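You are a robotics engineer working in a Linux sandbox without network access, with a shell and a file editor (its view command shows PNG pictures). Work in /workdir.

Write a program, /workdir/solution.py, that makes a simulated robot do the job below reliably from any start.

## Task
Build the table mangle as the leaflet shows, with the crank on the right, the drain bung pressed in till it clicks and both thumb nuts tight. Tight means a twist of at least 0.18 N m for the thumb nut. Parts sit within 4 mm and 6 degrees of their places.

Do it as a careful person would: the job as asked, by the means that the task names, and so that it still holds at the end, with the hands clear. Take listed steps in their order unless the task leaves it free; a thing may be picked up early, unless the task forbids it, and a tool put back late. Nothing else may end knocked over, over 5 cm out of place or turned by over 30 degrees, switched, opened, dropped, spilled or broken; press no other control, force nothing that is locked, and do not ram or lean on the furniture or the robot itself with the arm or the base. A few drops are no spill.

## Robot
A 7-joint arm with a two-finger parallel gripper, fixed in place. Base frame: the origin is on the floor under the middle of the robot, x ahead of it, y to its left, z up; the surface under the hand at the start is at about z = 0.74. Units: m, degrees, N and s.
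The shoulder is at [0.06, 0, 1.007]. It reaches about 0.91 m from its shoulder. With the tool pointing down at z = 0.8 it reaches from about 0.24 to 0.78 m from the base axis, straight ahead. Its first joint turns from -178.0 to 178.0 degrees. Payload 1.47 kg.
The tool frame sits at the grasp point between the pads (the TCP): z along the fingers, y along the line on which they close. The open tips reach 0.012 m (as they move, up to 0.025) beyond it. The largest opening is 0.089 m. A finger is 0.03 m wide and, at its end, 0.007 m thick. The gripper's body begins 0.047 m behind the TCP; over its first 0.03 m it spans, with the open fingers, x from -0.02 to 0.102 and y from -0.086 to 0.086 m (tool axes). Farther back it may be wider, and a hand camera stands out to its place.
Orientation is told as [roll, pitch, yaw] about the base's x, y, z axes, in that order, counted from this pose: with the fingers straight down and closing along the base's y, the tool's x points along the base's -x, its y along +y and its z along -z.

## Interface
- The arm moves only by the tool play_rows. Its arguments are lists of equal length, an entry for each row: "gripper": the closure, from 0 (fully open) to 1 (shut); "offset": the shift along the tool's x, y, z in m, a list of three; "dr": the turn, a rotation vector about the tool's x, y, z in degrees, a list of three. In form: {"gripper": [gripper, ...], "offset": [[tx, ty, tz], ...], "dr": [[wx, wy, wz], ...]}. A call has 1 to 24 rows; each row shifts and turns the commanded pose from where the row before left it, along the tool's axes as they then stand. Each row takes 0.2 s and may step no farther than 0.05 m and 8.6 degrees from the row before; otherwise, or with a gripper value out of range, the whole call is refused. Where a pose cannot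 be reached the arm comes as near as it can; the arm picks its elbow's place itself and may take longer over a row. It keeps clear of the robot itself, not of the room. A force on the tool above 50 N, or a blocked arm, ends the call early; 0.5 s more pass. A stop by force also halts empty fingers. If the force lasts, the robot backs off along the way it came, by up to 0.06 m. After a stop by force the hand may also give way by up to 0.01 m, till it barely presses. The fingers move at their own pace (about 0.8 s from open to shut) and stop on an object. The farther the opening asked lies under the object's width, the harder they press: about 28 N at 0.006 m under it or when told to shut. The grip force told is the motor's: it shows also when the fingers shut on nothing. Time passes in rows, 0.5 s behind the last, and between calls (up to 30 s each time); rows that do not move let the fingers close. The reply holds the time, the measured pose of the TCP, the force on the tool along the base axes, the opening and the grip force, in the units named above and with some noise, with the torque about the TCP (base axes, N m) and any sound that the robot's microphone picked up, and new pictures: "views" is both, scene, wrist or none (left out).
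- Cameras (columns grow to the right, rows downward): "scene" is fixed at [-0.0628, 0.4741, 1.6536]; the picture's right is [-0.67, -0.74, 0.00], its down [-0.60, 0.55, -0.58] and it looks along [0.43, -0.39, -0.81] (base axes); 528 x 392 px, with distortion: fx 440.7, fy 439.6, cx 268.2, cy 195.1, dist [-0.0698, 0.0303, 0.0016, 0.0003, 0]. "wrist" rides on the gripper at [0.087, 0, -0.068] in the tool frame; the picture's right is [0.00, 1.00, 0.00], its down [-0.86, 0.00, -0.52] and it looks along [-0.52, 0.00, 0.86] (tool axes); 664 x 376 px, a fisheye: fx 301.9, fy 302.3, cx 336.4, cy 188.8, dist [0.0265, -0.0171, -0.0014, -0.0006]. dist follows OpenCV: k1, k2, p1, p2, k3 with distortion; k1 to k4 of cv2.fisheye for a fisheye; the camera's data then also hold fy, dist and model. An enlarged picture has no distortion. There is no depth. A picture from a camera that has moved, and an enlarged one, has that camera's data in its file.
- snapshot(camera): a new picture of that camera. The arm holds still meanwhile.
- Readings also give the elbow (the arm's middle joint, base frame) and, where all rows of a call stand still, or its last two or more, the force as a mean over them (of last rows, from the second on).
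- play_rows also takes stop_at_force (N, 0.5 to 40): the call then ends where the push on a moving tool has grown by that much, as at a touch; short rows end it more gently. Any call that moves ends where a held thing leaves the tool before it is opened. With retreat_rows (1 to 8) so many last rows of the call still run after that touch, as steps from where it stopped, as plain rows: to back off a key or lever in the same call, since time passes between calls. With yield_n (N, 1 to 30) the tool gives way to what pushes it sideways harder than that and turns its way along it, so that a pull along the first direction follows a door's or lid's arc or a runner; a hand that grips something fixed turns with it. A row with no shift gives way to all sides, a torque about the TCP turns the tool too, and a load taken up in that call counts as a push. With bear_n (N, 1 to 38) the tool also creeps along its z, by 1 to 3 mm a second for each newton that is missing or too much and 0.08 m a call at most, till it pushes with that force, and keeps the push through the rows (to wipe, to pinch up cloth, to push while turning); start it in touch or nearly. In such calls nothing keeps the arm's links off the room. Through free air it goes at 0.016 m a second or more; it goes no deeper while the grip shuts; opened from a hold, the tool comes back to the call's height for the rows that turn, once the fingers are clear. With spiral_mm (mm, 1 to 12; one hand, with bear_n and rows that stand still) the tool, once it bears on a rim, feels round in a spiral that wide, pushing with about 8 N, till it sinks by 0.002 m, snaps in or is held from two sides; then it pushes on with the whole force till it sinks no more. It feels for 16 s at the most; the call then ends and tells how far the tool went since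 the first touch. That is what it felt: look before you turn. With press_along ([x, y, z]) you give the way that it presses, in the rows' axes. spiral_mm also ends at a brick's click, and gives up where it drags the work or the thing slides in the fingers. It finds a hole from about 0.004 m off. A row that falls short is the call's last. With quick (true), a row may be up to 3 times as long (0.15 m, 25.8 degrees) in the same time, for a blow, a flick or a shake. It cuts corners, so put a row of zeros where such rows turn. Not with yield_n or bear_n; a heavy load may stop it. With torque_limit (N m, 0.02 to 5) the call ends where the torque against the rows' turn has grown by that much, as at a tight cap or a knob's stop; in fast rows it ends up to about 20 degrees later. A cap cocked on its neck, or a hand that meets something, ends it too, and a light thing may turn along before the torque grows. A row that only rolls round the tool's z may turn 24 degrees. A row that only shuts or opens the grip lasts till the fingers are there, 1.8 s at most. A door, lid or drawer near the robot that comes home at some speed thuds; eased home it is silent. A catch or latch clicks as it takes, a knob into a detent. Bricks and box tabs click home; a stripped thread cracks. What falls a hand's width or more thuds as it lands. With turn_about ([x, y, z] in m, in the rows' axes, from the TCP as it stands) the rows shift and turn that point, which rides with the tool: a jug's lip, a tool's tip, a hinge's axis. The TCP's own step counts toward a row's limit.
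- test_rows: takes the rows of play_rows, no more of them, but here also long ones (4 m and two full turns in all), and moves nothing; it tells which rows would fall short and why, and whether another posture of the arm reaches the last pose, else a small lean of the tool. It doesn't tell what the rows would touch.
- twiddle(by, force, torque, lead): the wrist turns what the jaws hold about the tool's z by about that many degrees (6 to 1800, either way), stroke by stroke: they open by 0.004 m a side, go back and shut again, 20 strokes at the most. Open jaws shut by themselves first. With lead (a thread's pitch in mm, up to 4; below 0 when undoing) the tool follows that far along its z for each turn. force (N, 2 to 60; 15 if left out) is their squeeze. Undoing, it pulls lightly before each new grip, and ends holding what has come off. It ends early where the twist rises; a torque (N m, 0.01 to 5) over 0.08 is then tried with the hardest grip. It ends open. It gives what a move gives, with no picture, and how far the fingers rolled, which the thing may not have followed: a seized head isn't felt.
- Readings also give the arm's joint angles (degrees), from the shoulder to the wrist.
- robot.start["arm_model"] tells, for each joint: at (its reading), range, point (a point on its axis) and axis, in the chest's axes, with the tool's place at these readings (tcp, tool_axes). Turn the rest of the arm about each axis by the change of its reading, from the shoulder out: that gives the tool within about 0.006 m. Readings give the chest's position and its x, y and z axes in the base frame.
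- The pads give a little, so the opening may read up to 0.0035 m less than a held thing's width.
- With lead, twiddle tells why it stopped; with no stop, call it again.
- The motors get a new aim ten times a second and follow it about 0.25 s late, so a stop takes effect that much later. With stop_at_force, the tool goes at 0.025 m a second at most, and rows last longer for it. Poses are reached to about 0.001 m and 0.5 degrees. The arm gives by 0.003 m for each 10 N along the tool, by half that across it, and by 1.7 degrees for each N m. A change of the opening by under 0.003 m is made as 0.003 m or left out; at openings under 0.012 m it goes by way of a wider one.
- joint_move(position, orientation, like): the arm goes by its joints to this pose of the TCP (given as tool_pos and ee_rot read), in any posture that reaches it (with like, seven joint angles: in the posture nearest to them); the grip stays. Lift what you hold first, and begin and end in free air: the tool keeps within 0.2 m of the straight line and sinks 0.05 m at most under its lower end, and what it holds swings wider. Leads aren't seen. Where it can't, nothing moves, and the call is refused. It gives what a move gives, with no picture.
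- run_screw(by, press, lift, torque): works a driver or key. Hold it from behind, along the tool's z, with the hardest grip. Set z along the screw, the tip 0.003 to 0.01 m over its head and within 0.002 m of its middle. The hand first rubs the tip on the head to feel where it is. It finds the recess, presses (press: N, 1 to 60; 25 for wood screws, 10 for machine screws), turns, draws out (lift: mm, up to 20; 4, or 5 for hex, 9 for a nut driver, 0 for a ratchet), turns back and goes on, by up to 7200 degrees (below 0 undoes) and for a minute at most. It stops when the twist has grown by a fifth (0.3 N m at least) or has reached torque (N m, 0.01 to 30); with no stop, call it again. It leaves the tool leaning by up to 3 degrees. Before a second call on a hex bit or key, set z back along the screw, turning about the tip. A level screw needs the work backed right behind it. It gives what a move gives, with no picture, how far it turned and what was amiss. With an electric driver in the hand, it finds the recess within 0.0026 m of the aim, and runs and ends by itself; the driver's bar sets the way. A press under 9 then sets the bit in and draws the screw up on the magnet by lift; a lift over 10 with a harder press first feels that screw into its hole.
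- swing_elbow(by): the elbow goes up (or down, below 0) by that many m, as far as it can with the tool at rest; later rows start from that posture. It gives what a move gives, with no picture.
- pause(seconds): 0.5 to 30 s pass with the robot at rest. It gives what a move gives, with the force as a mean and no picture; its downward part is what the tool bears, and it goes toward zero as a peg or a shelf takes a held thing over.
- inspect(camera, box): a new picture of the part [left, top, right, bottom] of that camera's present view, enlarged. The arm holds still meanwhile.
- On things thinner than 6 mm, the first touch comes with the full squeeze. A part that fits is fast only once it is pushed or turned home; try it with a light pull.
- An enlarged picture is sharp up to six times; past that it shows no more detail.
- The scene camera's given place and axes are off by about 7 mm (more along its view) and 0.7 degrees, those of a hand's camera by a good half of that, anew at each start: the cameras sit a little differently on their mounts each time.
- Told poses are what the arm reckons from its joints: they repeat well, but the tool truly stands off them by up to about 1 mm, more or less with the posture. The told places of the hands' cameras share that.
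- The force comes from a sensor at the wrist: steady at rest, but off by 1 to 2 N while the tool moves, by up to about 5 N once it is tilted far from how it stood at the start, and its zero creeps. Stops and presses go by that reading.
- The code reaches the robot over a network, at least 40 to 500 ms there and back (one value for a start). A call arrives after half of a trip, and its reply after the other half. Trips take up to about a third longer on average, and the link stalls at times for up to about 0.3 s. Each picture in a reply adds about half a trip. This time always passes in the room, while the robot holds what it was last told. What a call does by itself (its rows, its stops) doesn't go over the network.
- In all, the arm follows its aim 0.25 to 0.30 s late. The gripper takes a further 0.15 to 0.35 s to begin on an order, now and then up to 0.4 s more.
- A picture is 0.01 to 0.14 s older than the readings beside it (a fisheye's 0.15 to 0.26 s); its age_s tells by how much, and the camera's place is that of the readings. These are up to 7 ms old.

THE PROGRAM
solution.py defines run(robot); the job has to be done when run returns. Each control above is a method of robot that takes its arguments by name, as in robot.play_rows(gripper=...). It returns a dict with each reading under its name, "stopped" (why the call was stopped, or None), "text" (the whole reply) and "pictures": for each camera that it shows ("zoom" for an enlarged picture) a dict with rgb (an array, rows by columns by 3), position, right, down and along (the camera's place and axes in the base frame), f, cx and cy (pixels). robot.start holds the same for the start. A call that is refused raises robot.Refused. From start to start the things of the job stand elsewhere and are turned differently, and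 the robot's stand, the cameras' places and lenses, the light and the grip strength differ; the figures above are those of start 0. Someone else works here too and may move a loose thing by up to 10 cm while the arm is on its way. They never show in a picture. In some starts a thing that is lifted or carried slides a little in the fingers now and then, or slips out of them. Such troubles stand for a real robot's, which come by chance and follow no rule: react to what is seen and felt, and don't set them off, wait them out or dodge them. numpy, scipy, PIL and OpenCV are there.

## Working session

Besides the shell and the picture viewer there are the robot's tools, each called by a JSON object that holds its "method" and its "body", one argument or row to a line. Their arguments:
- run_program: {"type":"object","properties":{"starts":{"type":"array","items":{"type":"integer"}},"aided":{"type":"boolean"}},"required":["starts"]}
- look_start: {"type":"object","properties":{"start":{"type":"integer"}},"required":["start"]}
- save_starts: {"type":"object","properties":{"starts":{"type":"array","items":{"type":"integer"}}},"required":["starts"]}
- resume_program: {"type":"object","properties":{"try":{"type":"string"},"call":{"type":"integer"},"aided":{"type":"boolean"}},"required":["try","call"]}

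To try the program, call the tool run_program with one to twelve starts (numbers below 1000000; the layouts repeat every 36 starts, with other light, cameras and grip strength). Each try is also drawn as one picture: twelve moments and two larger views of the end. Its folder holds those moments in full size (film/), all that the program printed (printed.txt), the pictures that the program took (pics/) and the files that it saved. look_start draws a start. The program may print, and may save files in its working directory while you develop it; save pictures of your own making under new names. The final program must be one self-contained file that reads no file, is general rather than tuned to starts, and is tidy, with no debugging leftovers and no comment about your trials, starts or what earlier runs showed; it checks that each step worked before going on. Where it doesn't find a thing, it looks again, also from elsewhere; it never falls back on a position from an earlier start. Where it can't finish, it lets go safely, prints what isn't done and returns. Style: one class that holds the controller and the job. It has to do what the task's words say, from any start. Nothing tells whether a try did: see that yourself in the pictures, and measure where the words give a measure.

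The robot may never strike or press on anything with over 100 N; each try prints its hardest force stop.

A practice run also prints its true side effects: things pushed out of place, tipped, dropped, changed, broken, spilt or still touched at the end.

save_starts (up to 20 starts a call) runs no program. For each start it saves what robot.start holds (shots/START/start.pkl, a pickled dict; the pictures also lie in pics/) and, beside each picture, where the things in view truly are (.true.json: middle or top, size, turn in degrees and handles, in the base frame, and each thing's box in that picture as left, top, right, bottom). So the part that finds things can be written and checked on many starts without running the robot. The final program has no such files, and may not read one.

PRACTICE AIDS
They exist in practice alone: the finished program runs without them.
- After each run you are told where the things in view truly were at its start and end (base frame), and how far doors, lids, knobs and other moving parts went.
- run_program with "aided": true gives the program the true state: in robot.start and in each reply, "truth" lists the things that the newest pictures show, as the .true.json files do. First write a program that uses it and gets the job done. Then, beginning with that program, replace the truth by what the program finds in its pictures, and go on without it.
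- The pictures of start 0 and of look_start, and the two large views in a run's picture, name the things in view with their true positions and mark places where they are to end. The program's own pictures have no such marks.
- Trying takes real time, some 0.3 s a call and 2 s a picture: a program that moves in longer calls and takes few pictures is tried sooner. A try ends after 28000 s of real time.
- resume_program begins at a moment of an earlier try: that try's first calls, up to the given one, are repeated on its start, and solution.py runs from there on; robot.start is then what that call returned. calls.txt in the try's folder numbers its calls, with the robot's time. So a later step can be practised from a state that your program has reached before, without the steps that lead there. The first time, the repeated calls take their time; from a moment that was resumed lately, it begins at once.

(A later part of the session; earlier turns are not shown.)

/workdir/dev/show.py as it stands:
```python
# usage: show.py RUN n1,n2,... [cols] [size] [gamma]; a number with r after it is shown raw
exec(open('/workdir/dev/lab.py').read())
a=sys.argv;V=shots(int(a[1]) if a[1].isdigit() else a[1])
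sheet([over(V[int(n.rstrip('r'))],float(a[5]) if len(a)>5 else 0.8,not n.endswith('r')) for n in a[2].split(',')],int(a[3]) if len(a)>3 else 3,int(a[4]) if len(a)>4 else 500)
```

{"method": "run_program", "body": {
  "starts": [1,14]
}}

```text
start 1: the program ran to its end; ended at 888 s after 376 calls; force stops 0; side effects: none; picture: runs/020_start1/film.png
truly, at the start (base frame, m): drip pan middle [0.33, 0.37, 0.759], turned -90.0 degrees; crank roller middle [0.319, -0.172, 0.771], turned 0.0 degrees; plain roller middle [0.45, 0.35, 0.776], turned 0.0 degrees; bronze bearing middle [0.425, -0.1, 0.762], turned -90.0 degrees; pressure block middle [0.474, -0.148, 0.765], turned -63.0 degrees; pressure spring middle [0.465, -0.078, 0.76], turned 48.0 degrees; bronze bearing middle [0.444, -0.205, 0.762], turned 23.0 degrees; pressure block middle [0.425, -0.28, 0.765], turned -90.0 degrees; pressure spring middle [0.53, -0.153, 0.76], turned 39.0 degrees; top bar middle [0.53, 0.355, 0.763], turned -90.0 degrees; splash guard middle [0.565, -0.19, 0.779], turned -90.0 degrees; thumb nut middle [0.495, -0.22, 0.757], turned -90.0 degrees; thumb nut middle [0.495, -0.28, 0.757], turned -90.0 degrees; drain bung middle [0.275, 0.101, 0.757], turned 126.0 degrees; mangle frame middle [0.414, 0.08, 0.846], turned -90.0 degrees; mangle board middle [0.43, 0.08, 0.751], turned -90.0 degrees
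truly, at the end (base frame, m): drip pan middle [0.41, 0.08, 0.773], turned -90.0 degrees; crank roller middle [0.319, -0.172, 0.771], turned 0.0 degrees; plain roller middle [0.45, 0.35, 0.776], turned 1.0 degrees; bronze bearing middle [0.425, -0.1, 0.762], turned -90.0 degrees; pressure block middle [0.474, -0.148, 0.765], turned -63.0 degrees; pressure spring middle [0.465, -0.078, 0.76], turned 48.0 degrees; bronze bearing middle [0.444, -0.205, 0.762], turned 23.0 degrees; pressure block middle [0.425, -0.28, 0.765], turned -90.0 degrees; pressure spring middle [0.53, -0.153, 0.76], turned 39.0 degrees; top bar middle [0.53, 0.355, 0.763], turned -90.0 degrees; splash guard middle [0.565, -0.19, 0.779], turned -90.0 degrees; thumb nut middle [0.495, -0.22, 0.757], turned -90.0 degrees; thumb nut middle [0.495, -0.28, 0.757], turned -90.0 degrees; drain bung middle [0.275, 0.101, 0.757], turned 126.0 degrees; mangle frame middle [0.414, 0.08, 0.846], turned -90.0 degrees; mangle board middle [0.43, 0.08, 0.751], turned -90.0 degrees
sing [] 4.2s
  669   FORGET bung [-439.0 -162.6 -0.5 | -2.6 90.0 2.6] pic 115
  680   stock False ['bung[-439.4 -161.7 -0.5 | 0.3 90.0 -0.3]'] missing [] 4.4s
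  691   FORGET bung [-439.4 -161.7 -0.5 | 0.3 90.0 -0.3] pic 119
  701   stock False ['bung[-439.0 -161.7 -0.5 | 0.5 90.0 -0.5]'] missing [] 4.4s
  712   FORGET bung [-439.0 -161.7 -0.5 | 0.5 90.0 -0.5] pic 123
  722   stock False ['bung[-439.6 -162.0 -0.5 | -1.1 90.0 1.1]'] missing [] 4.6s
  734   FORGET bung [-439.6 -162.0 -0.5 | -1.1 90.0 1.1] pic 127
  744   stock False ['bung[-438.9 -161.9 -0.5 | 1.3 90.0 -1.3]'] missing [] 4.2s
  744 TROUBLE the bung could not be taken pic 130 tool [288.9 61.3 236.7 | -146.4 -94.7 -13.3] call 313
  764   stock False [] missing [] 0.0s
  770   FORGET bung [-438.9 -161.9 -0.5 | 1.3 90.0 -1.3] pic 134
  781   stock False ['bung[-439.4 -161.8 -0.5 | 1.7 90.0 -1.7]'] missing [] 4.2s
  792   FORGET bung [-439.4 -161.8 -0.5 | 1.7 90.0 -1.7] pic 138
  802   stock False ['bung[-439.1 -161.7 -0.5 | 1.0 90.0 -1.0]'] missing [] 4.2s
  813   FORGET bung [-439.1 -161.7 -0.5 | 1.0 90.0 -1.0] pic 142
  823   stock False ['bung[-439.3 -162.1 -0.5 | 0.3 90.0 -0.3]'] missing [] 4.1s
  834   FORGET bung [-439.3 -162.1 -0.5 | 0.3 90.0 -0.3] pic 146
  844   stock False ['bung[-439.2 -162.1 -0.5 | 1.4 90.0 -1.4]'] missing [] 4.5s
  855   FORGET bung [-439.2 -162.1 -0.5 | 1.4 90.0 -1.4] pic 150
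  866   stock False ['bung[-439.1 -163.4 -0.5 | -2.8 90.0 2.8]'] missing [] 4.8s
  877   FORGET bung [-439.1 -163.4 -0.5 | -2.8 90.0 2.8] pic 154
  888   stock False ['bung[-438.9 -162.2 -0.5 | -2.5 90.0 2.5]'] missing [] 4.9s
  888 TROUBLE the bung could not be taken pic 157 tool [288.4 61.6 234.7 | -145.8 -94.7 -12.7] call 376
Traceback (most recent call last):
  File "solution.py", line 1482, in run
    step(*args); break
    ~~~~^^^^^^^
  File "solution.py", line 1270, in fit_bung
    bung = self.fit_plainly("bung", seat, [grip_of((7, 0, 13.5), 0, 33, 17, 2.5)], 4, 2.5, 3, 25)
  File "solution.py", line 1259, in fit_plainly
    return self.install(name, seat, grips, put, most_lift)
           ~~~~~~~~~~~~^^^^^^^^^^^^^^^^^^^^^^^^^^^^^^^^^^^
  File "solution.py", line 1236, in install
    put(self.fetch(kind, seat if approach is None else approach, grips, most_lift))
        ~~~~~~~~~~^^^^^^^^^^^^^^^^^^^^^^^^^^^^^^^^^^^^^^^^^^^^^^^^^^^^^^^^^^^^^^^^
  File "solution.py", line 1181, in fetch
    raise RuntimeError(f"the {kind.name} could not be taken")
RuntimeError: the bung could not be taken

start 14: the program ran to its end; ended at 985 s after 473 calls; force stops 0; side effects: none; picture: runs/020_start14/film.png
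truly, at the start (base frame, m): drip pan middle [0.042, 0.636, 0.759], turned -45.0 degrees; crank roller middle [0.418, 0.246, 0.771], turned 45.0 degrees; plain roller middle [0.141, 0.707, 0.776], turned 45.0 degrees; bronze bearing middle [0.442, 0.371, 0.762], turned -45.0 degrees; pressure block middle [0.51, 0.369, 0.765], turned -164.0 degrees; pressure spring middle [0.693, 0.342, 0.76], turned 62.0 degrees; bronze bearing middle [0.465, 0.308, 0.762], turned 26.0 degrees; pressure block middle [0.569, 0.244, 0.765], turned -45.0 degrees; pressure spring middle [0.602, 0.366, 0.76], turned -74.0 degrees; top bar middle [0.194, 0.767, 0.763], turned -45.0 degrees; splash guard middle [0.604, 0.407, 0.779], turned -45.0 degrees; thumb nut middle [0.523, 0.279, 0.757], turned -128.0 degrees; thumb nut middle [0.619, 0.294, 0.757], turned -45.0 degrees; drain bung middle [0.196, 0.425, 0.757], turned -141.0 degrees; mangle frame middle [0.307, 0.491, 0.846], turned -45.0 degrees
truly, at the end (base frame, m): drip pan middle [0.304, 0.489, 0.773], turned -45.0 degrees; crank roller middle [0.32, 0.47, 0.803], turned -135.0 degrees; plain roller middle [0.302, 0.489, 0.861], turned 45.0 degrees; bronze bearing middle [0.378, 0.414, 0.812], turned -45.0 degrees; pressure block middle [0.23, 0.562, 0.889], turned 135.0 degrees; bronze bearing middle [0.23, 0.563, 0.812], turned -45.0 degrees; pressure block middle [0.379, 0.414, 0.889], turned -45.0 degrees; top bar middle [0.304, 0.487, 0.926], turned -45.0 degrees; splash guard middle [0.356, 0.548, 0.774], turned 135.0 degrees; thumb nut middle [0.215, 0.548, 0.946], turned -100.0 degrees; thumb nut middle [0.393, 0.428, 0.946], turned -37.0 degrees; drain bung middle [0.324, 0.431, 0.776], turned 64.0 degrees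; mangle frame middle [0.307, 0.491, 0.846], turned -45.0 degrees; mangle leaflet middle [0.491, 0.675, 0.883], turned -45.0 degrees; mangle board middle [0.318, 0.502, 0.751], turned -45.0 degrees
0.] [-0. -0. -0.] alt 0.47/0.48 [-0.2  0.   0.1] [-0. -1.  0.]
  832    frame 0.86 22 [-0.3 0.2 0.1 | 0.0 0.0 -0.0]
  843    sink 9.9 left 1.7 F [0.9 0.5 0.8] [-105.5 -20.2 189.7 | 0.1 0.2 29.9]
  854    frame 0.86 486 [0.5 0.4 0.0 | 0.0 0.0 0.0]
  854   seat nut NO pic 84 merit 0.46 sup 0.48 n 272 off 4.2 [-100.9 -19.5 183.3 | 0.1 -0.2 -0.3]
  854 == 12 the right thumb nut call 408 real 1013
  860   plan cost 1.7 lift 0.0 take [360.0 83.8 0.4 | 0.0 0.0 -3.0] grip [0.0 0.0 30.6 | 180.0 0.0 0.0] 0.0s
  865   FORGET nut [360.0 83.8 0.4 | 0.0 0.0 -3.0] pic 86
  865 TROUBLE the nut is not where it was pic 86 tool [359.4 83.8 76.4 | -179.9 4.6 0.3] call 412
  869    ROBOT out of reach, approached as far as the arm can: row 6 (row 6: the arm is stretched; short by 0.013 m and 0.0 degrees)
  883   stock False ['nut[360.3 83.4 -0.1 | 0.0 0.0 -8.6]'] missing [] 0.7s
  887   plan cost 1.7 lift 0.0 take [360.3 83.4 -0.1 | 0.0 0.0 -8.6] grip [0.0 0.0 30.6 | 180.0 0.0 0.0] 0.0s
  900    settle [-0.5 -0.1  0.2] 9
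  902    sink 14.0 left 0.0 F [ 0.8 -0.3  0.4] 
  906   picked pic 91 moved [-1.3 0.1 0.1 | 0.0 0.0 1.3] gap 29.6 F [ 0.5 -0.5 -0.3] J [41, 43, -18, 84, 14, 56, 71]
  910    hold pic 92 0.46 279 [ 0.  -0.2 -0.7] [-0.  0. -0.] alt 0.46/0.44 [-0.2 -0.1 -0.6] [-0. -0. -0.]
  910    frame 0.81 216 [-0.8 -0.6 -0.1 | 0.0 0.0 0.0]
  915    sink 10.2 left 1.3 F [ 0.3 -0.1  0.6] [104.6 20.5 189.3 | 0.1 -0.1 0.1]
  922    frame 0.80 495 [-0.6 -0.3 0.0 | 0.0 0.0 0.0]
  922   seat nut NO pic 93 merit 0.38 sup 0.43 n 269 off 4.4 [100.6 20.1 183.4 | -0.0 0.3 -1.0]
  922 == 13 the splash guard call 444 real 1071
  927   plan cost 5.7 lift 0.0 take [271.8 154.3 0.4 | -0.6 0.4 -0.0] grip [-4.3 0.0 74.3 | 179.3 -0.0 15.7] 0.2s
  943    sink 17.5 left 0.0 F [ 0.5 -0.2  0.4] 
  947   picked pic 95 moved [-0.7 0.4 0.3 | 0.3 0.1 -0.1] gap 4.8 F [ 0.4 -0.3  0. ] J [53, 51, -22, 65, 8, 66, 81]
  958    ROBOT stopped in row 6: the held thing left the tool; the commanded pose is now the measured one
  958   FORGET guard [271.1 154.7 0.7 | -0.3 0.5 -0.1] pic 95
  958 TROUBLE the guard slipped out of the fingers pic 95 tool [4.5 78.0 120.1 | -2.1 -167.8 23.1] call 460
  962    ROBOT out of reach, approached as far as the arm can: row 3 (row 3: the arm is stretched; short by 0.018 m and 0.0 degrees)
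  976   stock False [] missing ['guard'] 1.3s
  981    frame 0.54 580 [0.8 -0.3 0.5 | 0.0 0.0 0.0]
  981   seat guard OK pic 99 merit 0.15 sup 0.45 n 280 off 1.5 [0.1 59.5 13.0 | 0.1 -0.0 0.0]
```

```bash
cd /workdir; cut -c1-190 runs/020_start14/printed.txt; head -30 runs/020_start1/printed.txt | cut -c1-200
```

```text
   25 frame [304.4 487.6 749.0 | 0.0 0.0 -45.0] camera [85.9 3.4 -69.1 | -24.6 -24.3 87.5]
   38   stock False 14 missing [] 24.8s
   38 == 0 the drip pan call 18 real 61
   70   ends pic 10 [(np.float64(0.02), '[-290.2 -79.4 0.4 | 0.1 0.6 -180.0]'), (np.float64(0.93), '[-290.2 -79.5 0.3 | 0.2 -0.2 0.0]')]
   70   plan cost 3.6 lift 0.0 take [-290.2 -79.5 0.3 | 0.2 -0.2 0.0] grip [26.0 -0.0 19.6 | 0.0 180.0 0.0] 0.2s
   74   FORGET pan [-290.2 -79.5 0.3 | 0.2 -0.2 0.0] pic 11
   74 TROUBLE the pan is not where it was pic 11 tool [-263.6 -79.4 68.3 | -0.3 179.7 0.6] call 24
   93   stock False ['pan[-230.4 -64.7 0.1 | -2.2 -0.0 -1.0]'] missing [] 1.0s
  102   ends pic 16 [(np.float64(0.92), '[-231.0 -65.2 0.1 | 0.0 -0.3 -0.5]'), (np.float64(0.03), '[-231.0 -65.2 0.1 | -0.5 -0.1 179.5]')]
  102   plan cost 3.6 lift 0.0 take [-231.0 -65.2 0.1 | 0.0 -0.3 -0.5] grip [26.0 -0.0 19.6 | 0.0 180.0 0.0] 0.2s
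  110    sink 16.7 left 0.0 F [0.3 0.2 0. ] 
  114   picked pic 17 moved [0.2 -0.2 0.0 | -0.2 0.1 -0.1] gap 85.8 F [ 0.1  0.1 -1.8] J [62, 37, 27, 98, -21, 50, -36]
  118    hold pic 18 0.77 626 [-0.  -0.4 -0.7] [-0.  -0.1 -0.1] alt 0.77/0.74 [ 1.6 -0.4 -0.6] [-0. -0. -0.]
  118    frame 0.00 0 [0.0 -0.0 0.0 | 0.0 0.0 -0.0]
  127    settle [ 0.2 -0.6 -0.5] 9
  132    ROBOT stopped in row 21: the held thing left the tool; the commanded pose is now the measured one
  132   FORGET pan [-230.8 -65.4 0.1 | -0.2 -0.1 -0.6] pic 18
  132 TROUBLE the pan slipped out of the fingers pic 18 tool [25.6 0.7 111.8 | -0.4 -179.8 -0.2] call 52
  149   stock False ['pan[-0.5 1.3 14.7 | -0.9 0.4 -0.3]'] missing [] 1.1s
  157   ends pic 23 [(np.float64(0.93), '[-0.4 1.1 14.9 | -0.3 -0.0 -0.1]'), (np.float64(0.12), '[-0.4 1.1 14.9 | -0.1 0.5 179.9]')]
  157   plan cost 4.6 lift 0.0 take [-0.4 1.1 14.9 | -0.3 -0.0 -0.1] grip [26.0 -0.0 19.6 | 0.0 180.0 0.0] 0.2s
  172    settle [-0.5  0.3 -0.4] 9
  174    sink 17.9 left 0.0 F [0.2 0.2 0. ] 
  178   picked pic 24 moved [0.3 -0.2 -0.6 | 0.3 -0.2 -0.0] gap 85.8 F [ 0.2  0.  -1.6] J [44, 26, 18, 111, -11, 45, -66]
  180    hold pic 25 0.76 625 [-0.  -0.3 -0.5] [-0. -0.  0.] alt 0.76/0.69 [ 1.2 -0.3 -0.4] [0. 0. 0.]
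  180    frame 0.00 0 [0.0 -0.0 0.0 | 0.0 0.0 -0.0]
  192    sink 162.7 left 3.5 F [-0.3 -0.4  1.3] [-0.3 1.0 14.9 | -0.1 0.2 -0.1]
  197    hold pic 26 0.69 626 [-0.  -0.   0.2] [-0.  -0.1 -0. ] alt 0.69/0.81 [ 0.3 -0.   0.1] [-0. -0. -0.]
  197    frame 0.00 0 [0.0 -0.0 0.0 | 0.0 0.0 -0.0]
  216    sink 163.4 left 3.2 F [ 0.  -0.2  0.3] [-0.3 -0.0 14.5 | -0.1 -0.0 -0.1]
  225    frame 0.78 749 [-0.2 0.2 0.1 | 0.0 0.0 0.0]
  225   seat pan OK pic 27 merit 0.97 sup 0.89 n 813 off 1.3 [-1.1 0.3 13.9 | -0.1 -0.2 0.0]
  225 == 1 the drain bung call 95 real 267
  231   ends pic 29 [(np.float64(0.67), '[-18.7 -122.8 8.2 | -123.9 7.1 123.9]'), (np.float64(0.39), '[-44.9 -119.9 8.0 | 5.2 89.9 -5.2]')]
  231   plan cost 21.2 lift 2.2 take [-18.7 -122.8 8.2 | -5.1 -89.9 -5.1] grip [20.6 0.0 34.5 | 172.6 0.0 -51.1] 0.3s
  248    sink 17.6 left 0.0 F [ 0.5 -1.   0.6] 
  252   picked pic 30 moved [0.4 0.6 0.8 | -0.0 -0.0 -0.0] gap 16.6 F [ 0.7 -1.   0.6] J [86, 46, 6, 86, -34, 99, 155]
  260    hold pic 31 0.62 217 [ 0.2 -0.3  0.3] [-0. -0.  0.] alt 0.62/0.66 [ 1.  -0.2 -0.5] [ 0. -1. -0.]
  260    frame 0.90 40 [1.3 -1.2 0.1 | 0.0 0.0 0.0]
  269    settle [-0.3  0.5 -0.2] 9
  270    sink 5.0 left 0.0 F [ 0.  -0.4  2.5] [54.5 -27.5 15.9 | -0.6 -0.3 120.0]
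  278    frame 0.67 276 [0.2 -0.1 -0.3 | 0.0 0.0 0.1]
  278   seat bung OK pic 32 merit 1.04 sup 0.84 n 235 off 2.1 [54.9 -29.4 13.8 | -0.0 -0.2 -0.4]
  298    ROBOT heard: snap
  298    sink 17.5 left 0.0 F [-1.9 -6.9 20.3] 
  305    frame 0.69 268 [-0.0 -0.1 -0.3 | 0.0 0.0 0.1]
  305   seat bung OK pic 33 merit 0.99 sup 0.81 n 232 off 1.0 [54.6 -28.4 13.6 | -0.2 -0.2 -0.4]
  305 == 2 the left bearing call 136 real 364
  308   plan cost 7.5 lift 64.0 take [241.2 -13.8 0.7 | 0.0 0.0 70.3] grip [-0.0 0.0 40.8 | 127.3 127.3 0.0] 2.0s
  320    sink 13.4 left 0.0 F [0.2 0.1 0. ] 
  324   picked pic 35 moved [-0.3 0.6 0.9 | 0.0 0.0 0.2] gap 25.2 F [ 0.   0.3 -1.5] J [9, 22, 30, 118, -15, 44, -68]
  328    hold pic 36 0.79 570 [ 0.4 -0.2  2.8] [-0.  -0.1 -0.1] alt 0.51/0.79 [ 0.4 -0.2  2.8] [-0. -0. -0.]
  328    frame 0.91 232 [-0.1 0.3 -0.2 | 0.0 0.0 0.0]
  334    sink 59.8 left 0.0 F [ 0.4  0.9 -1.3] [-104.7 0.8 113.2 | 0.2 -0.0 0.2]
  345    frame 0.68 460 [0.3 0.3 0.1 | 0.0 0.0 -0.0]
  345   seat bearing OK pic 37 merit 0.93 sup 0.80 n 505 off 0.6 [-105.1 0.6 50.3 | 0.4 -0.2 -0.1]
  345 == 3 the right bearing call 154 real 432
  351   plan cost 12.4 lift 55.5 take [180.2 13.8 0.7 | 0.0 0.0 -0.2] grip [-0.0 -4.3 40.5 | -122.0 -122.0 -10.7] 0.3s
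  359    settle [0.6 0.2 0.4] 4
  361    sink 16.2 left 0.0 F [0.4 0.  0.1] 
  366   picked pic 39 moved [-0.1 -0.0 0.6 | 0.0 0.0 -0.1] gap 25.2 F [ 0.5 -0.2 -1.3] J [14, 20, 30, 124, -19, 30, 13]
  369    hold pic 40 0.85 620 [ 0.1 -0.2 -0.6] [ 0.  -0.  -0.1] alt 0.85/0.85 [ 0.5 -0.2 -1. ] [ 0. -0. -0.]
  369    frame 0.83 403 [-0.2 -0.8 -0.0 | 0.0 0.0 -0.1]
  382    sink 68.6 left 0.0 F [2.2 2.  0.1] [105.5 -0.1 105.4 | -0.0 -0.1 -0.2]
  392    frame 0.68 329 [-0.5 0.2 -0.0 | 0.0 0.0 -0.0]
  392   seat bearing OK pic 41 merit 1.07 sup 0.87 n 539 off 0.7 [105.2 -0.1 50.7 | 0.0 0.0 0.2]
  392 == 4 the crank roller call 177 real 512
  396   plan cost 1.6 lift 0.0 take [225.2 -105.0 29.4 | -21.4 0.1 -0.2] grip [26.0 -4.5 12.4 | -0.0 -177.3 -31.3] 0.0s
  407    sink 36.1 left 0.0 F [ 0.3 -0.2  0.1] 
  411   picked pic 43 moved [-0.5 0.2 -1.3 | -0.3 -0.2 0.0] gap 43.7 F [ 0.1 -0.1 -5.1] J [8, 6, 26, 137, -5, 39, -97]
  415    hold pic 44 0.83 281 [-2.7 -0.3  2.5] [ 0.1 -1.9  0. ] alt 0.56/0.83 [-2.7 -0.3  2.5] [ 0. -2.  0.]
  415    frame 0.75 110 [0.2 -0.2 0.0 | 0.0 0.0 -0.0]
  427    sink 122.1 left 3.3 F [ 1.1 -0.5 -2.8] [0.2 0.4 70.4 | -20.0 0.3 0.0]
  435    frame 0.75 779 [0.4 0.1 0.2 | 0.0 0.0 0.0]
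  435   seat crank roller OK pic 45 merit 0.60 sup 0.66 n 459 off 2.4 [-2.4 0.4 69.3 | -20.1 0.3 -0.2]
  450 == 5 the plain roller call 203 real 591
  454   plan cost 3.4 lift 0.0 take [-270.2 40.7 28.8 | -0.0 -0.0 -180.0] grip [-26.0 0.0 13.2 | 180.0 0.0 0.0] 0.2s
  471    sink 36.0 left 0.0 F [ 0.2  0.1 -0.1] 
  475   picked pic 47 moved [-1.1 0.5 -1.1 | -0.0 -0.4 0.0] gap 43.7 F [ 0.5  0.  -4.8] J [65, 61, 34, 56, -31, 71, -41]
  480    hold pic 48 0.90 192 [ 0.  -0.3 -1.4] [ 0.  -0.  -0.1] alt 0.90/0.91 [-0.1 -0.3 -1.3] [-0. -0. -0.]
  480    frame 0.79 94 [-0.4 -0.3 0.0 | 0.0 0.0 0.0]
  488    sink 77.8 left 3.0 F [ 0.7 -0.9 -2.8] [0.1 0.3 114.1 | 0.3 -0.2 179.9]
  497    frame 0.74 811 [0.0 0.5 0.2 | 0.0 0.0 0.0]
  497   seat plain roller OK pic 49 merit 0.94 sup 0.89 n 398 off 1.6 [-1.4 -0.6 113.5 | -0.0 -0.2 0.1]
  497 == 6 the left pressure block call 226 real 649
  501   plan cost 3.6 lift 0.0 take [230.5 61.9 0.1 | 0.0 0.0 61.1] grip [-0.0 0.0 38.8 | 127.3 127.3 0.0] 0.5s
  509    settle [ 0.4 -0.4  0.1] 2
  511    sink 22.9 left 0.0 F [0.4 0.2 0.2] 
  515   picked pic 51 moved [-0.4 0.3 0.6 | 0.0 0.0 0.0] gap 25.2 F [ 0.  -0.1 -0.1] J [15, 35, 28, 99, -20, 52, -54]
  520    hold pic 52 0.72 465 [ 0.  -0.3  1.2] [ 0. -0.  0.] alt 0.72/0.81 [ 0.6 -0.2  0.7] [ 0. -0.  0.]
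  520    frame 0.85 162 [0.1 0.4 -0.1 | 0.0 0.0 0.0]
  531    sink 51.8 left 2.6 F [-0.2 -0.4  0.7] [-104.9 0.2 124.6 | -0.1 0.0 0.4]
  540    frame 0.76 602 [0.5 0.0 -0.0 | 0.0 0.0 0.1]
  540   seat block OK pic 53 merit 0.78 sup 0.73 n 483 off 0.5 [-105.5 0.1 124.1 | -0.3 0.1 0.3]
  540 == 7 the right pressure block call 247 real 705
  546   plan cost 3.7 lift 0.0 take [360.2 13.7 0.2 | 0.0 0.0 -0.5] grip [-0.0 0.0 38.8 | 127.3 127.3 0.0] 0.4s
  554    sink 23.4 left 0.0 F [0.1 0.  0.3] 
  558   picked pic 55 moved [-0.6 -0.3 0.6 | 0.0 0.0 0.4] gap 25.2 F [ 0.  -0.2 -0.1] J [5, 30, 24, 104, -15, 49, -9]
  562    hold pic 56 0.67 465 [ 0.  -0.3 -0. ] [-0.  -0.   0.1] alt 0.67/0.76 [ 0.7 -0.3 -0.7] [-0.  0.  0.]
  562    frame 0.75 224 [-0.7 -0.7 0.1 | 0.0 0.0 -0.1]
  574    sink 51.9 left 0.0 F [-1.1 -1.2  3.4] [105.1 0.3 124.2 | 0.2 0.1 -0.0]
  583    frame 0.76 478 [-0.3 0.0 -0.3 | 0.0 0.0 -0.0]
  583   seat block OK pic 57 merit 0.74 sup 0.81 n 459 off 0.8 [105.6 0.4 124.1 | -0.0 0.4 0.1]
  583 == 8 the left spring call 269 real 761
  587   plan cost 11.5 lift 7.7 take [297.6 124.5 -0.6 | 0.0 0.0 84.1] grip [0.0 0.0 41.5 | 180.0 0.0 0.0] 2.6s
  600    settle [0.6 0.1 0.3] 6
  601    sink 8.1 left 0.0 F [ 0.6 -0.2  0. ] 
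  605   picked pic 59 moved [-1.3 -0.3 0.1 | 0.0 0.0 -3.1] gap 14.4 F [ 0.3 -0.1 -0.6] J [18, 48, 24, 76, -20, 61, 9]
  610    hold pic 60 0.68 80 [-0.  -0.3  0.6] [-0. -0. -0.] alt 0.68/0.66 [-0.  -0.3  0.6] [-0. -0. -0.]
  610    frame 0.80 148 [0.6 0.2 0.1 | 0.0 0.0 0.0]
  615    sink 18.6 left 0.0 F [ 0.7 -0.2  0.3] [-104.9 0.2 155.6 | 0.2 0.1 75.1]
  625    frame 0.78 562 [0.4 0.6 -0.1 | 0.0 0.0 0.1]
  625   seat spring OK pic 61 merit 0.25 sup 0.31 n 121 off 2.2 [-106.4 -1.6 148.2 | 0.0 -0.1 0.5]
  625 == 9 the right spring call 290 real 801
  631   plan cost 12.9 lift 7.7 take [378.7 169.4 -0.7 | 0.0 0.0 57.3] grip [1.5 0.0 41.3 | 179.6 -0.0 12.6] 2.3s
  643    sink 10.0 left 0.0 F [ 0.5 -0.1  0. ] 
  647   picked pic 63 moved [-0.5 0.6 0.2 | 0.0 0.0 11.3] gap 15.5 F [ 0.3  0.5 -0.2] J [16, 57, 23, 61, -24, 58, 15]
  652    hold pic 64 0.57 120 [ 0.  -0.3 -0.4] [0. 0. 0.] alt 0.57/0.58 [ 0.3 -0.4 -1.8] [ 0. -0.  0.]
  652    frame 0.79 175 [-0.6 -1.0 0.2 | 0.0 0.0 -0.1]
  657    sink 18.3 left 0.0 F [0.7 0.2 0.4] [105.4 -0.2 155.4 | -0.1 0.2 89.9]
  665    frame 0.73 424 [-0.3 -0.2 -0.2 | 0.0 0.0 0.0]
  665   seat spring OK pic 65 merit 0.37 sup 0.50 n 122 off 2.2 [106.1 -1.9 148.1 | -0.0 -0.0 1.5]
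  665 == 10 the top bar call 311 real 839
  671   plan cost 13.9 lift 0.0 take [-274.1 121.7 9.2 | 0.3 -2.3 179.9] grip [-47.3 0.0 27.0 | 177.3 -0.0 31.3] 0.2s
  680    settle [-0.1 -0.7 -0.3] 4
  682    sink 16.7 left 0.0 F [0.5 0.5 0.3] 
  686   picked pic 67 moved [0.1 0.4 0.4 | 1.2 0.1 0.0] gap 55.9 F [ 0.2  0.1 -1.5] J [53, 75, 54, 43, -37, 66, -52]
  688    ROBOT heard: thud / stopped in row 7: the held thing left the tool; the commanded pose is now the measured one
  688   FORGET bar [-274.2 121.3 9.6 | 0.2 -0.5 179.9] pic 67
  688 TROUBLE the bar slipped out of the fingers pic 67 tool [-161.5 92.0 252.7 | 0.1 -160.0 -0.4] call 322
  692    ROBOT out of reach, approached as far as the arm can: row 2 (row 2: the arm is stretched; short by 0.034 m and 0.0 degrees)
  706   stock False ['bar[-258.6 87.1 13.7 | -0.8 0.7 2.7]'] missing [] 0.8s
  712   plan cost 7.8 lift 0.0 take [-258.6 87.1 13.7 | -1.0 -1.2 -177.3] grip [-7.3 0.0 27.0 | 177.3 -0.0 31.3] 0.1s
  724    sink 17.0 left 0.0 F [0.9 0.4 0.2] 
  728   picked pic 72 moved [0.3 1.0 -0.2 | 5.6 0.5 0.0] gap 55.1 F [ 0.4  0.6 -0.2] J [61, 68, 32, 44, -10, 68, -60]
  729    ROBOT stopped in row 1: the held thing left the tool; the commanded pose is now the measured one
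  729   FORGET bar [-258.9 86.1 13.5 | -0.0 -9.8 -177.0] pic 72
  729 TROUBLE the bar slipped out of the fingers pic 72 tool [-247.0 81.3 80.2 | 2.0 -159.5 9.7] call 343
  733    ROBOT out of reach, approached as far as the arm can: row 2 (row 2: the arm is stretched; short by 0.021 m and 0.0 degrees)
  747   stock False ['bar[-256.5 79.5 13.3 | -3.1 -2.5 1.1]'] missing [] 0.8s
  753   plan cost 8.1 lift 0.0 take [-256.5 79.5 13.3 | -3.1 -2.5 1.1] grip [10.7 0.0 28.0 | 173.9 0.0 -46.6] 0.2s
  765    settle [ 0.1 -0.7 -0.4] 6
  767    sink 22.5 left 0.0 F [ 0.7  0.5 -0.2] 
  772   picked pic 77 moved [0.0 -0.1 -0.1 | -4.3 2.7 0.0] gap 55.9 F [ 0.5  0.6 -1. ] J [67, 60, 10, 56, 26, 59, 105]
  776    hold pic 78 0.96 270 [-0.  -0.  -0.1] [-0.2  0.1 -0.3] alt 0.96/0.95 [-0.2 -0.   0.1] [-0.  0. -0.]
  776    frame 0.00 0 [-0.0 0.0 0.0 | 0.0 0.0 0.0]
  782    sink 29.0 left 0.0 F [-2.1  1.7  3. ] [-0.5 0.1 171.7 | 0.3 0.2 -0.1]
  791    frame 0.79 622 [0.8 0.6 -0.0 | 0.0 0.0 -0.0]
  791   seat bar OK pic 79 merit 1.36 sup 0.94 n 442 off 1.1 [1.0 -0.3 171.4 | -0.2 0.0 -0.1]
  791 == 11 the left thumb nut call 373 real 956
  796   plan cost 1.6 lift 0.0 take [303.1 6.2 0.4 | 0.0 0.0 6.0] grip [0.0 0.0 30.6 | 180.0 0.0 0.0] 0.1s
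  810    settle [ 0.6  0.  -0.3] 9
  811    sink 14.5 left 0.0 F [0.6 0.2 0.2] 
  815   picked pic 81 moved [-0.3 -0.0 0.2 | 0.0 0.0 -3.3] gap 30.0 F [ 0.8 -0.3 -1.1] J [41, 26, -10, 111, 7, 44, 69]
  820    hold pic 82 0.47 279 [-0.  -0.2 -0.4] [-0. -0.  0.] alt 0.47/0.44 [-1.  -0.3  0.6] [ 0. -0.  0.]
  820    frame 0.82 22 [-0.2 0.5 0.1 | 0.0 0.0 -0.0]
  829    settle [-0.8  0.   0.4] 9
  830    sink 9.6 left 5.9 F [ 0.9  0.1 -0.2] [-104.5 -20.5 193.9 | 0.1 0.3 29.9]
  832    hold pic 83 0.47 279 [ 0. -0.  0.] [-0. -0. -0.] alt 0.47/0.48 [-0.2  0.   0.1] [-0. -1.  0.]
  832    frame 0.86 22 [-0.3 0.2 0.1 | 0.0 0.0 -0.0]
  843    sink 9.9 left 1.7 F [0.9 0.5 0.8] [-105.5 -20.2 189.7 | 0.1 0.2 29.9]
  854    frame 0.86 486 [0.5 0.4 0.0 | 0.0 0.0 0.0]
  854   seat nut NO pic 84 merit 0.46 sup 0.48 n 272 off 4.2 [-100.9 -19.5 183.3 | 0.1 -0.2 -0.3]
  854 == 12 the right thumb nut call 408 real 1013
  860   plan cost 1.7 lift 0.0 take [360.0 83.8 0.4 | 0.0 0.0 -3.0] grip [0.0 0.0 30.6 | 180.0 0.0 0.0] 0.0s
  865   FORGET nut [360.0 83.8 0.4 | 0.0 0.0 -3.0] pic 86
  865 TROUBLE the nut is not where it was pic 86 tool [359.4 83.8 76.4 | -179.9 4.6 0.3] call 412
  869    ROBOT out of reach, approached as far as the arm can: row 6 (row 6: the arm is stretched; short by 0.013 m and 0.0 degrees)
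  883   stock False ['nut[360.3 83.4 -0.1 | 0.0 0.0 -8.6]'] missing [] 0.7s
  887   plan cost 1.7 lift 0.0 take [360.3 83.4 -0.1 | 0.0 0.0 -8.6] grip [0.0 0.0 30.6 | 180.0 0.0 0.0] 0.0s
  900    settle [-0.5 -0.1  0.2] 9
  902    sink 14.0 left 0.0 F [ 0.8 -0.3  0.4] 
  906   picked pic 91 moved [-1.3 0.1 0.1 | 0.0 0.0 1.3] gap 29.6 F [ 0.5 -0.5 -0.3] J [41, 43, -18, 84, 14, 56, 71]
  910    hold pic 92 0.46 279 [ 0.  -0.2 -0.7] [-0.  0. -0.] alt 0.46/0.44 [-0.2 -0.1 -0.6] [-0. -0. -0.]
  910    frame 0.81 216 [-0.8 -0.6 -0.1 | 0.0 0.0 0.0]
  915    sink 10.2 left 1.3 F [ 0.3 -0.1  0.6] [104.6 20.5 189.3 | 0.1 -0.1 0.1]
  922    frame 0.80 495 [-0.6 -0.3 0.0 | 0.0 0.0 0.0]
  922   seat nut NO pic 93 merit 0.38 sup 0.43 n 269 off 4.4 [100.6 20.1 183.4 | -0.0 0.3 -1.0]
  922 == 13 the splash guard call 444 real 1071
  927   plan cost 5.7 lift 0.0 take [271.8 154.3 0.4 | -0.6 0.4 -0.0] grip [-4.3 0.0 74.3 | 179.3 -0.0 15.7] 0.2s
  943    sink 17.5 left 0.0 F [ 0.5 -0.2  0.4] 
  947   picked pic 95 moved [-0.7 0.4 0.3 | 0.3 0.1 -0.1] gap 4.8 F [ 0.4 -0.3  0. ] J [53, 51, -22, 65, 8, 66, 81]
  958    ROBOT stopped in row 6: the held thing left the tool; the commanded pose is now the measured one
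  958   FORGET guard [271.1 154.7 0.7 | -0.3 0.5 -0.1] pic 95
  958 TROUBLE the guard slipped out of the fingers pic 95 tool [4.5 78.0 120.1 | -2.1 -167.8 23.1] call 460
  962    ROBOT out of reach, approached as far as the arm can: row 3 (row 3: the arm is stretched; short by 0.018 m and 0.0 degrees)
  976   stock False [] missing ['guard'] 1.3s
  981    frame 0.54 580 [0.8 -0.3 0.5 | 0.0 0.0 0.0]
  981   seat guard OK pic 99 merit 0.15 sup 0.45 n 280 off 1.5 [0.1 59.5 13.0 | 0.1 -0.0 0.0]
   23 frame [409.8 79.9 749.0 | 0.0 0.0 -90.0] camera [82.4 -1.6 -63.7 | -24.6 -24.0 87.5]
   35   stock False 12 missing ['spring'] 29.2s
   76   stock False [] missing ['spring'] 2.3s
   90   stock True ['spring[-27.5 -127.3 7.8 | 41.4 82.9 -41.4]'] missing ['spring'] 7.8s
  110   stock True ['spring[-202.0 213.8 -1.3 | 74.9 65.5 -74.9]'] missing [] 7.5s
  110 == 0 the drip pan call 36 real 143
  124   ends pic 19 [(np.float64(0.02), '[-289.3 -79.6 -1.1 | 0.8 -0.1 -179.9]'), (np.float64(0.88), '[-289.2 -79.7 -1.1 | -0.2 -0.6 0.1]')]
  124   plan cost 3.8 lift 0.0 take [-289.2 -79.7 -1.1 | -0.2 -0.6 0.1] grip [26.0 -0.0 19.6 | 0.0 180.0 0.0] 0.1s
  137    sink 18.2 left 0.0 F [ 0.1 -0.1  0.1] 
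  141   picked pic 20 moved [-0.5 0.1 0.8 | -0.0 0.5 -0.1] gap 86.0 F [ 0.3 -0.1 -1.5] J [32, 11, 20, 136, -6, 34, -34]
  145    hold pic 21 0.77 624 [-0.  -0.  -0.4] [-0.  -0.1  0.1] alt 0.77/0.81 [-0.2 -0.1 -0.3] [-0. -0.  0.]
  145    frame 0.00 0 [0.0 0.0 0.0 | 0.0 0.0 -0.0]
  161    sink 163.1 left 3.1 F [ 0.3  0.  -1.6] [-0.3 0.3 14.4 | 0.2 -0.1 0.1]
  168    frame 0.75 712 [0.3 -0.1 0.1 | 0.0 0.0 0.0]
  168   seat pan OK pic 22 merit 0.90 sup 0.88 n 799 off 0.4 [-0.4 -0.0 13.4 | -0.0 -0.2 0.2]
  168 == 1 the drain bung call 64 real 209
  173   FORGET bung [531.5 231.7 -9.1 | 0.0 0.0 -1.5] pic 23
  187   stock False ['bung[-439.1 -162.5 -0.6 | -2.6 90.0 2.6]'] missing [] 4.4s
  198   FORGET bung [-439.1 -162.5 -0.6 | -2.6 90.0 2.6] pic 27
  209   stock False ['bung[-439.5 -161.9 -0.5 | -0.7 90.0 0.7]'] missing [] 4.1s
  220   FORGET bung [-439.5 -161.9 -0.5 | -0.7 90.0 0.7] pic 31
  230   stock False ['bung[-439.3 -162.2 -0.5 | -0.6 90.0 0.6]'] missing [] 4.2s
  241   FORGET bung [-439.3 -162.2 -0.5 | -0.6 90.0 0.6] pic 35
  251   stock False ['bung[-439.8 -162.5 -0.5 | -0.8 90.0 0.8]'] missing [] 4.1s
  262   FORGET bung [-439.8 -162.5 -0.5 | -0.8 90.0 0.8] pic 39
  272   stock False ['bung[-439.4 -161.2 -0.5 | 1.1 90.0 -1.1]'] missing [] 4.0s
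  283   FORGET bung [-439.4 -161.2 -0.5 | 1.1 90.0 -1.1] pic 43
  293   stock False ['bung[-439.6 -162.3 -0.5 | 0.8 90.0 -0.8]'] missing [] 4.8s
  293 TROUBLE the bung could not be taken pic 46 tool [289.4 61.3 235.7 | -145.9 -95.1 -12.1] call 118
  314   stock False [] missing [] 0.0s
```

View /workdir/runs/020_start14/film.png

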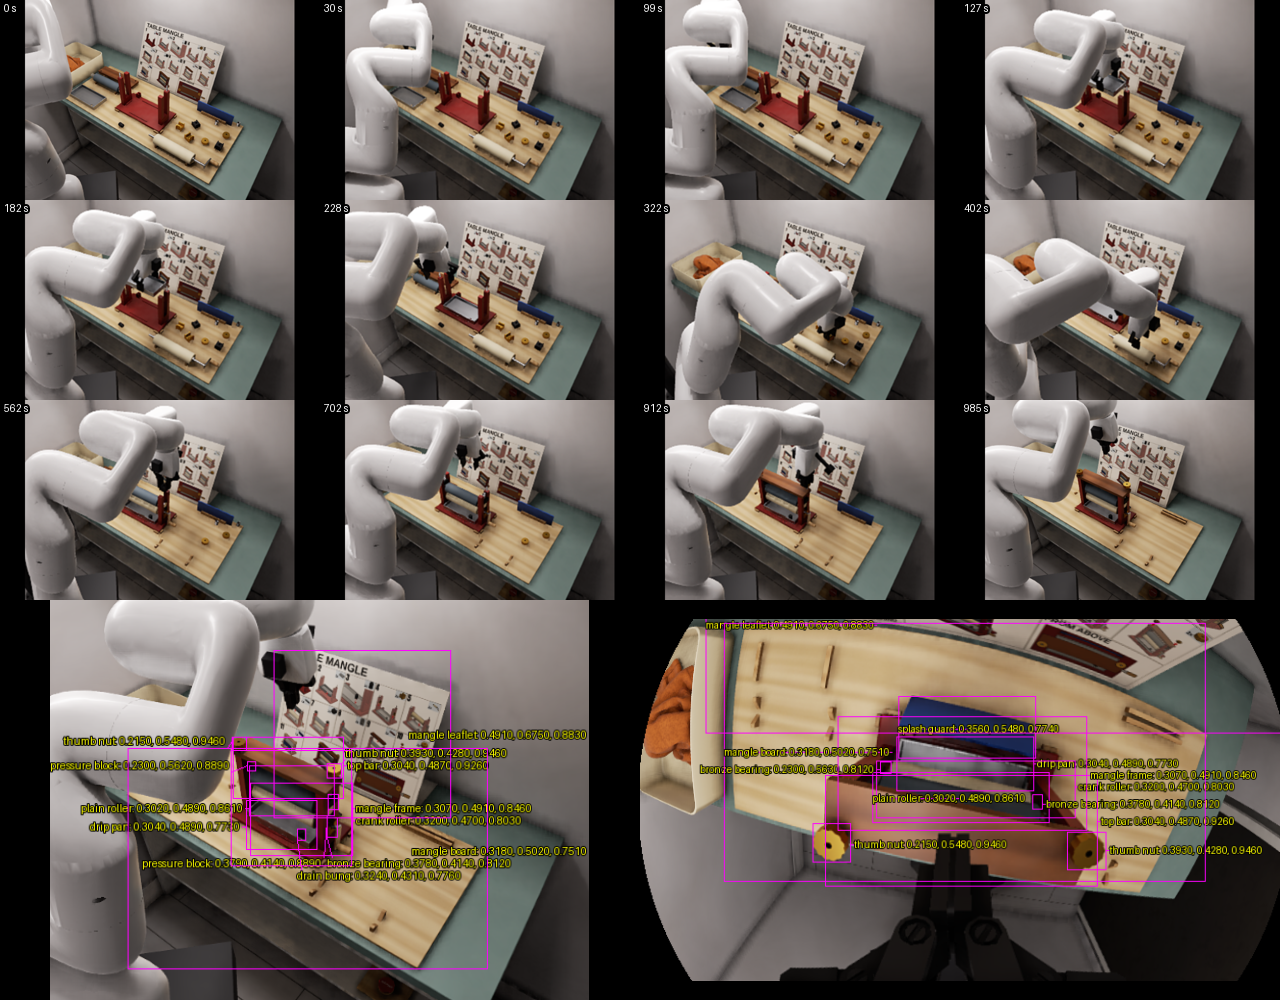

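```bash
cd /workdir; python3 dev/show.py 020_start1 6r,7r,8r,1r,23,24 3 620
```

```text
(no output)
```

View /tmp/a.png

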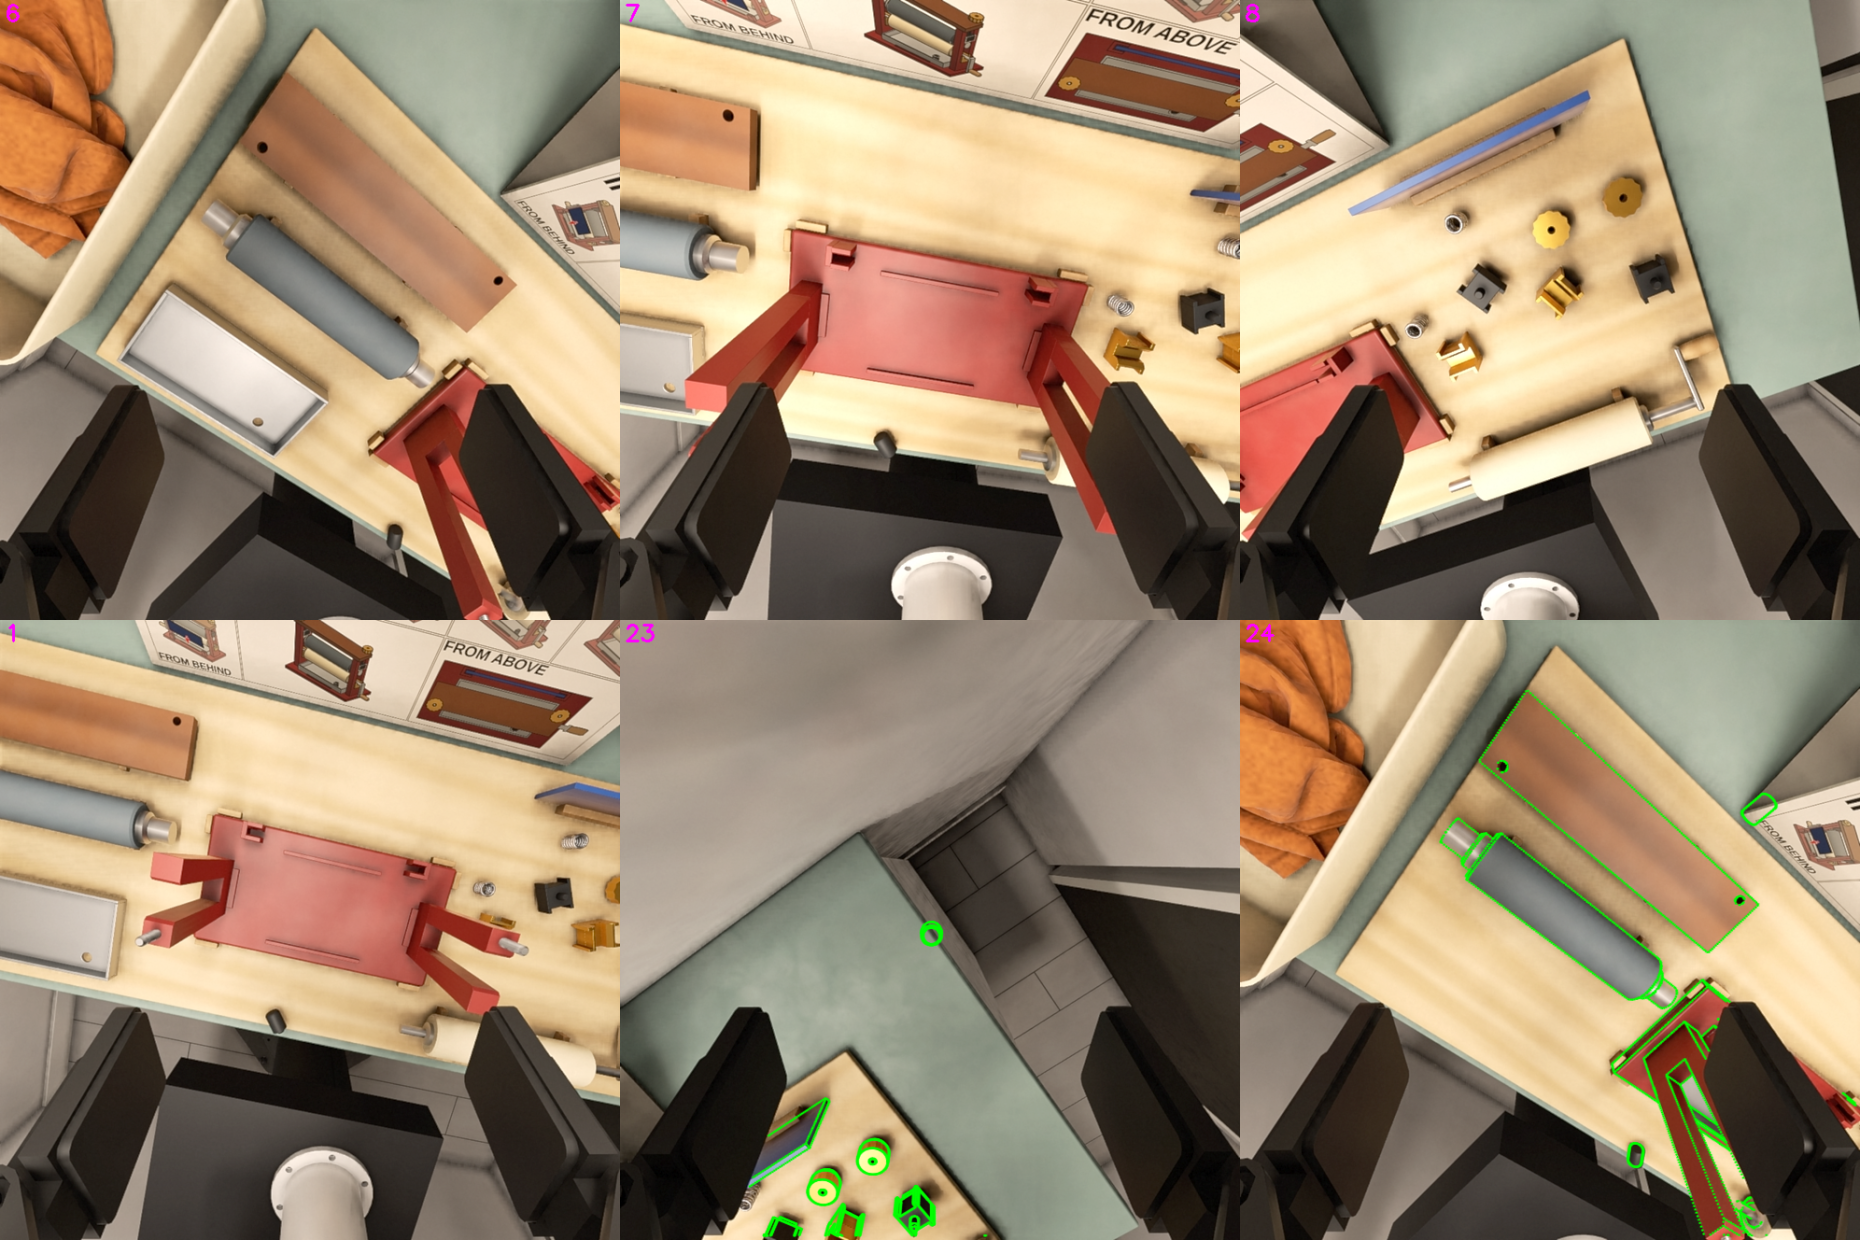

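```bash
cd /workdir; python3 dev/show.py 020_start14 61r,65,86r,84r,72,99r,44,45,49 3 560
```

```text
(no output)
```

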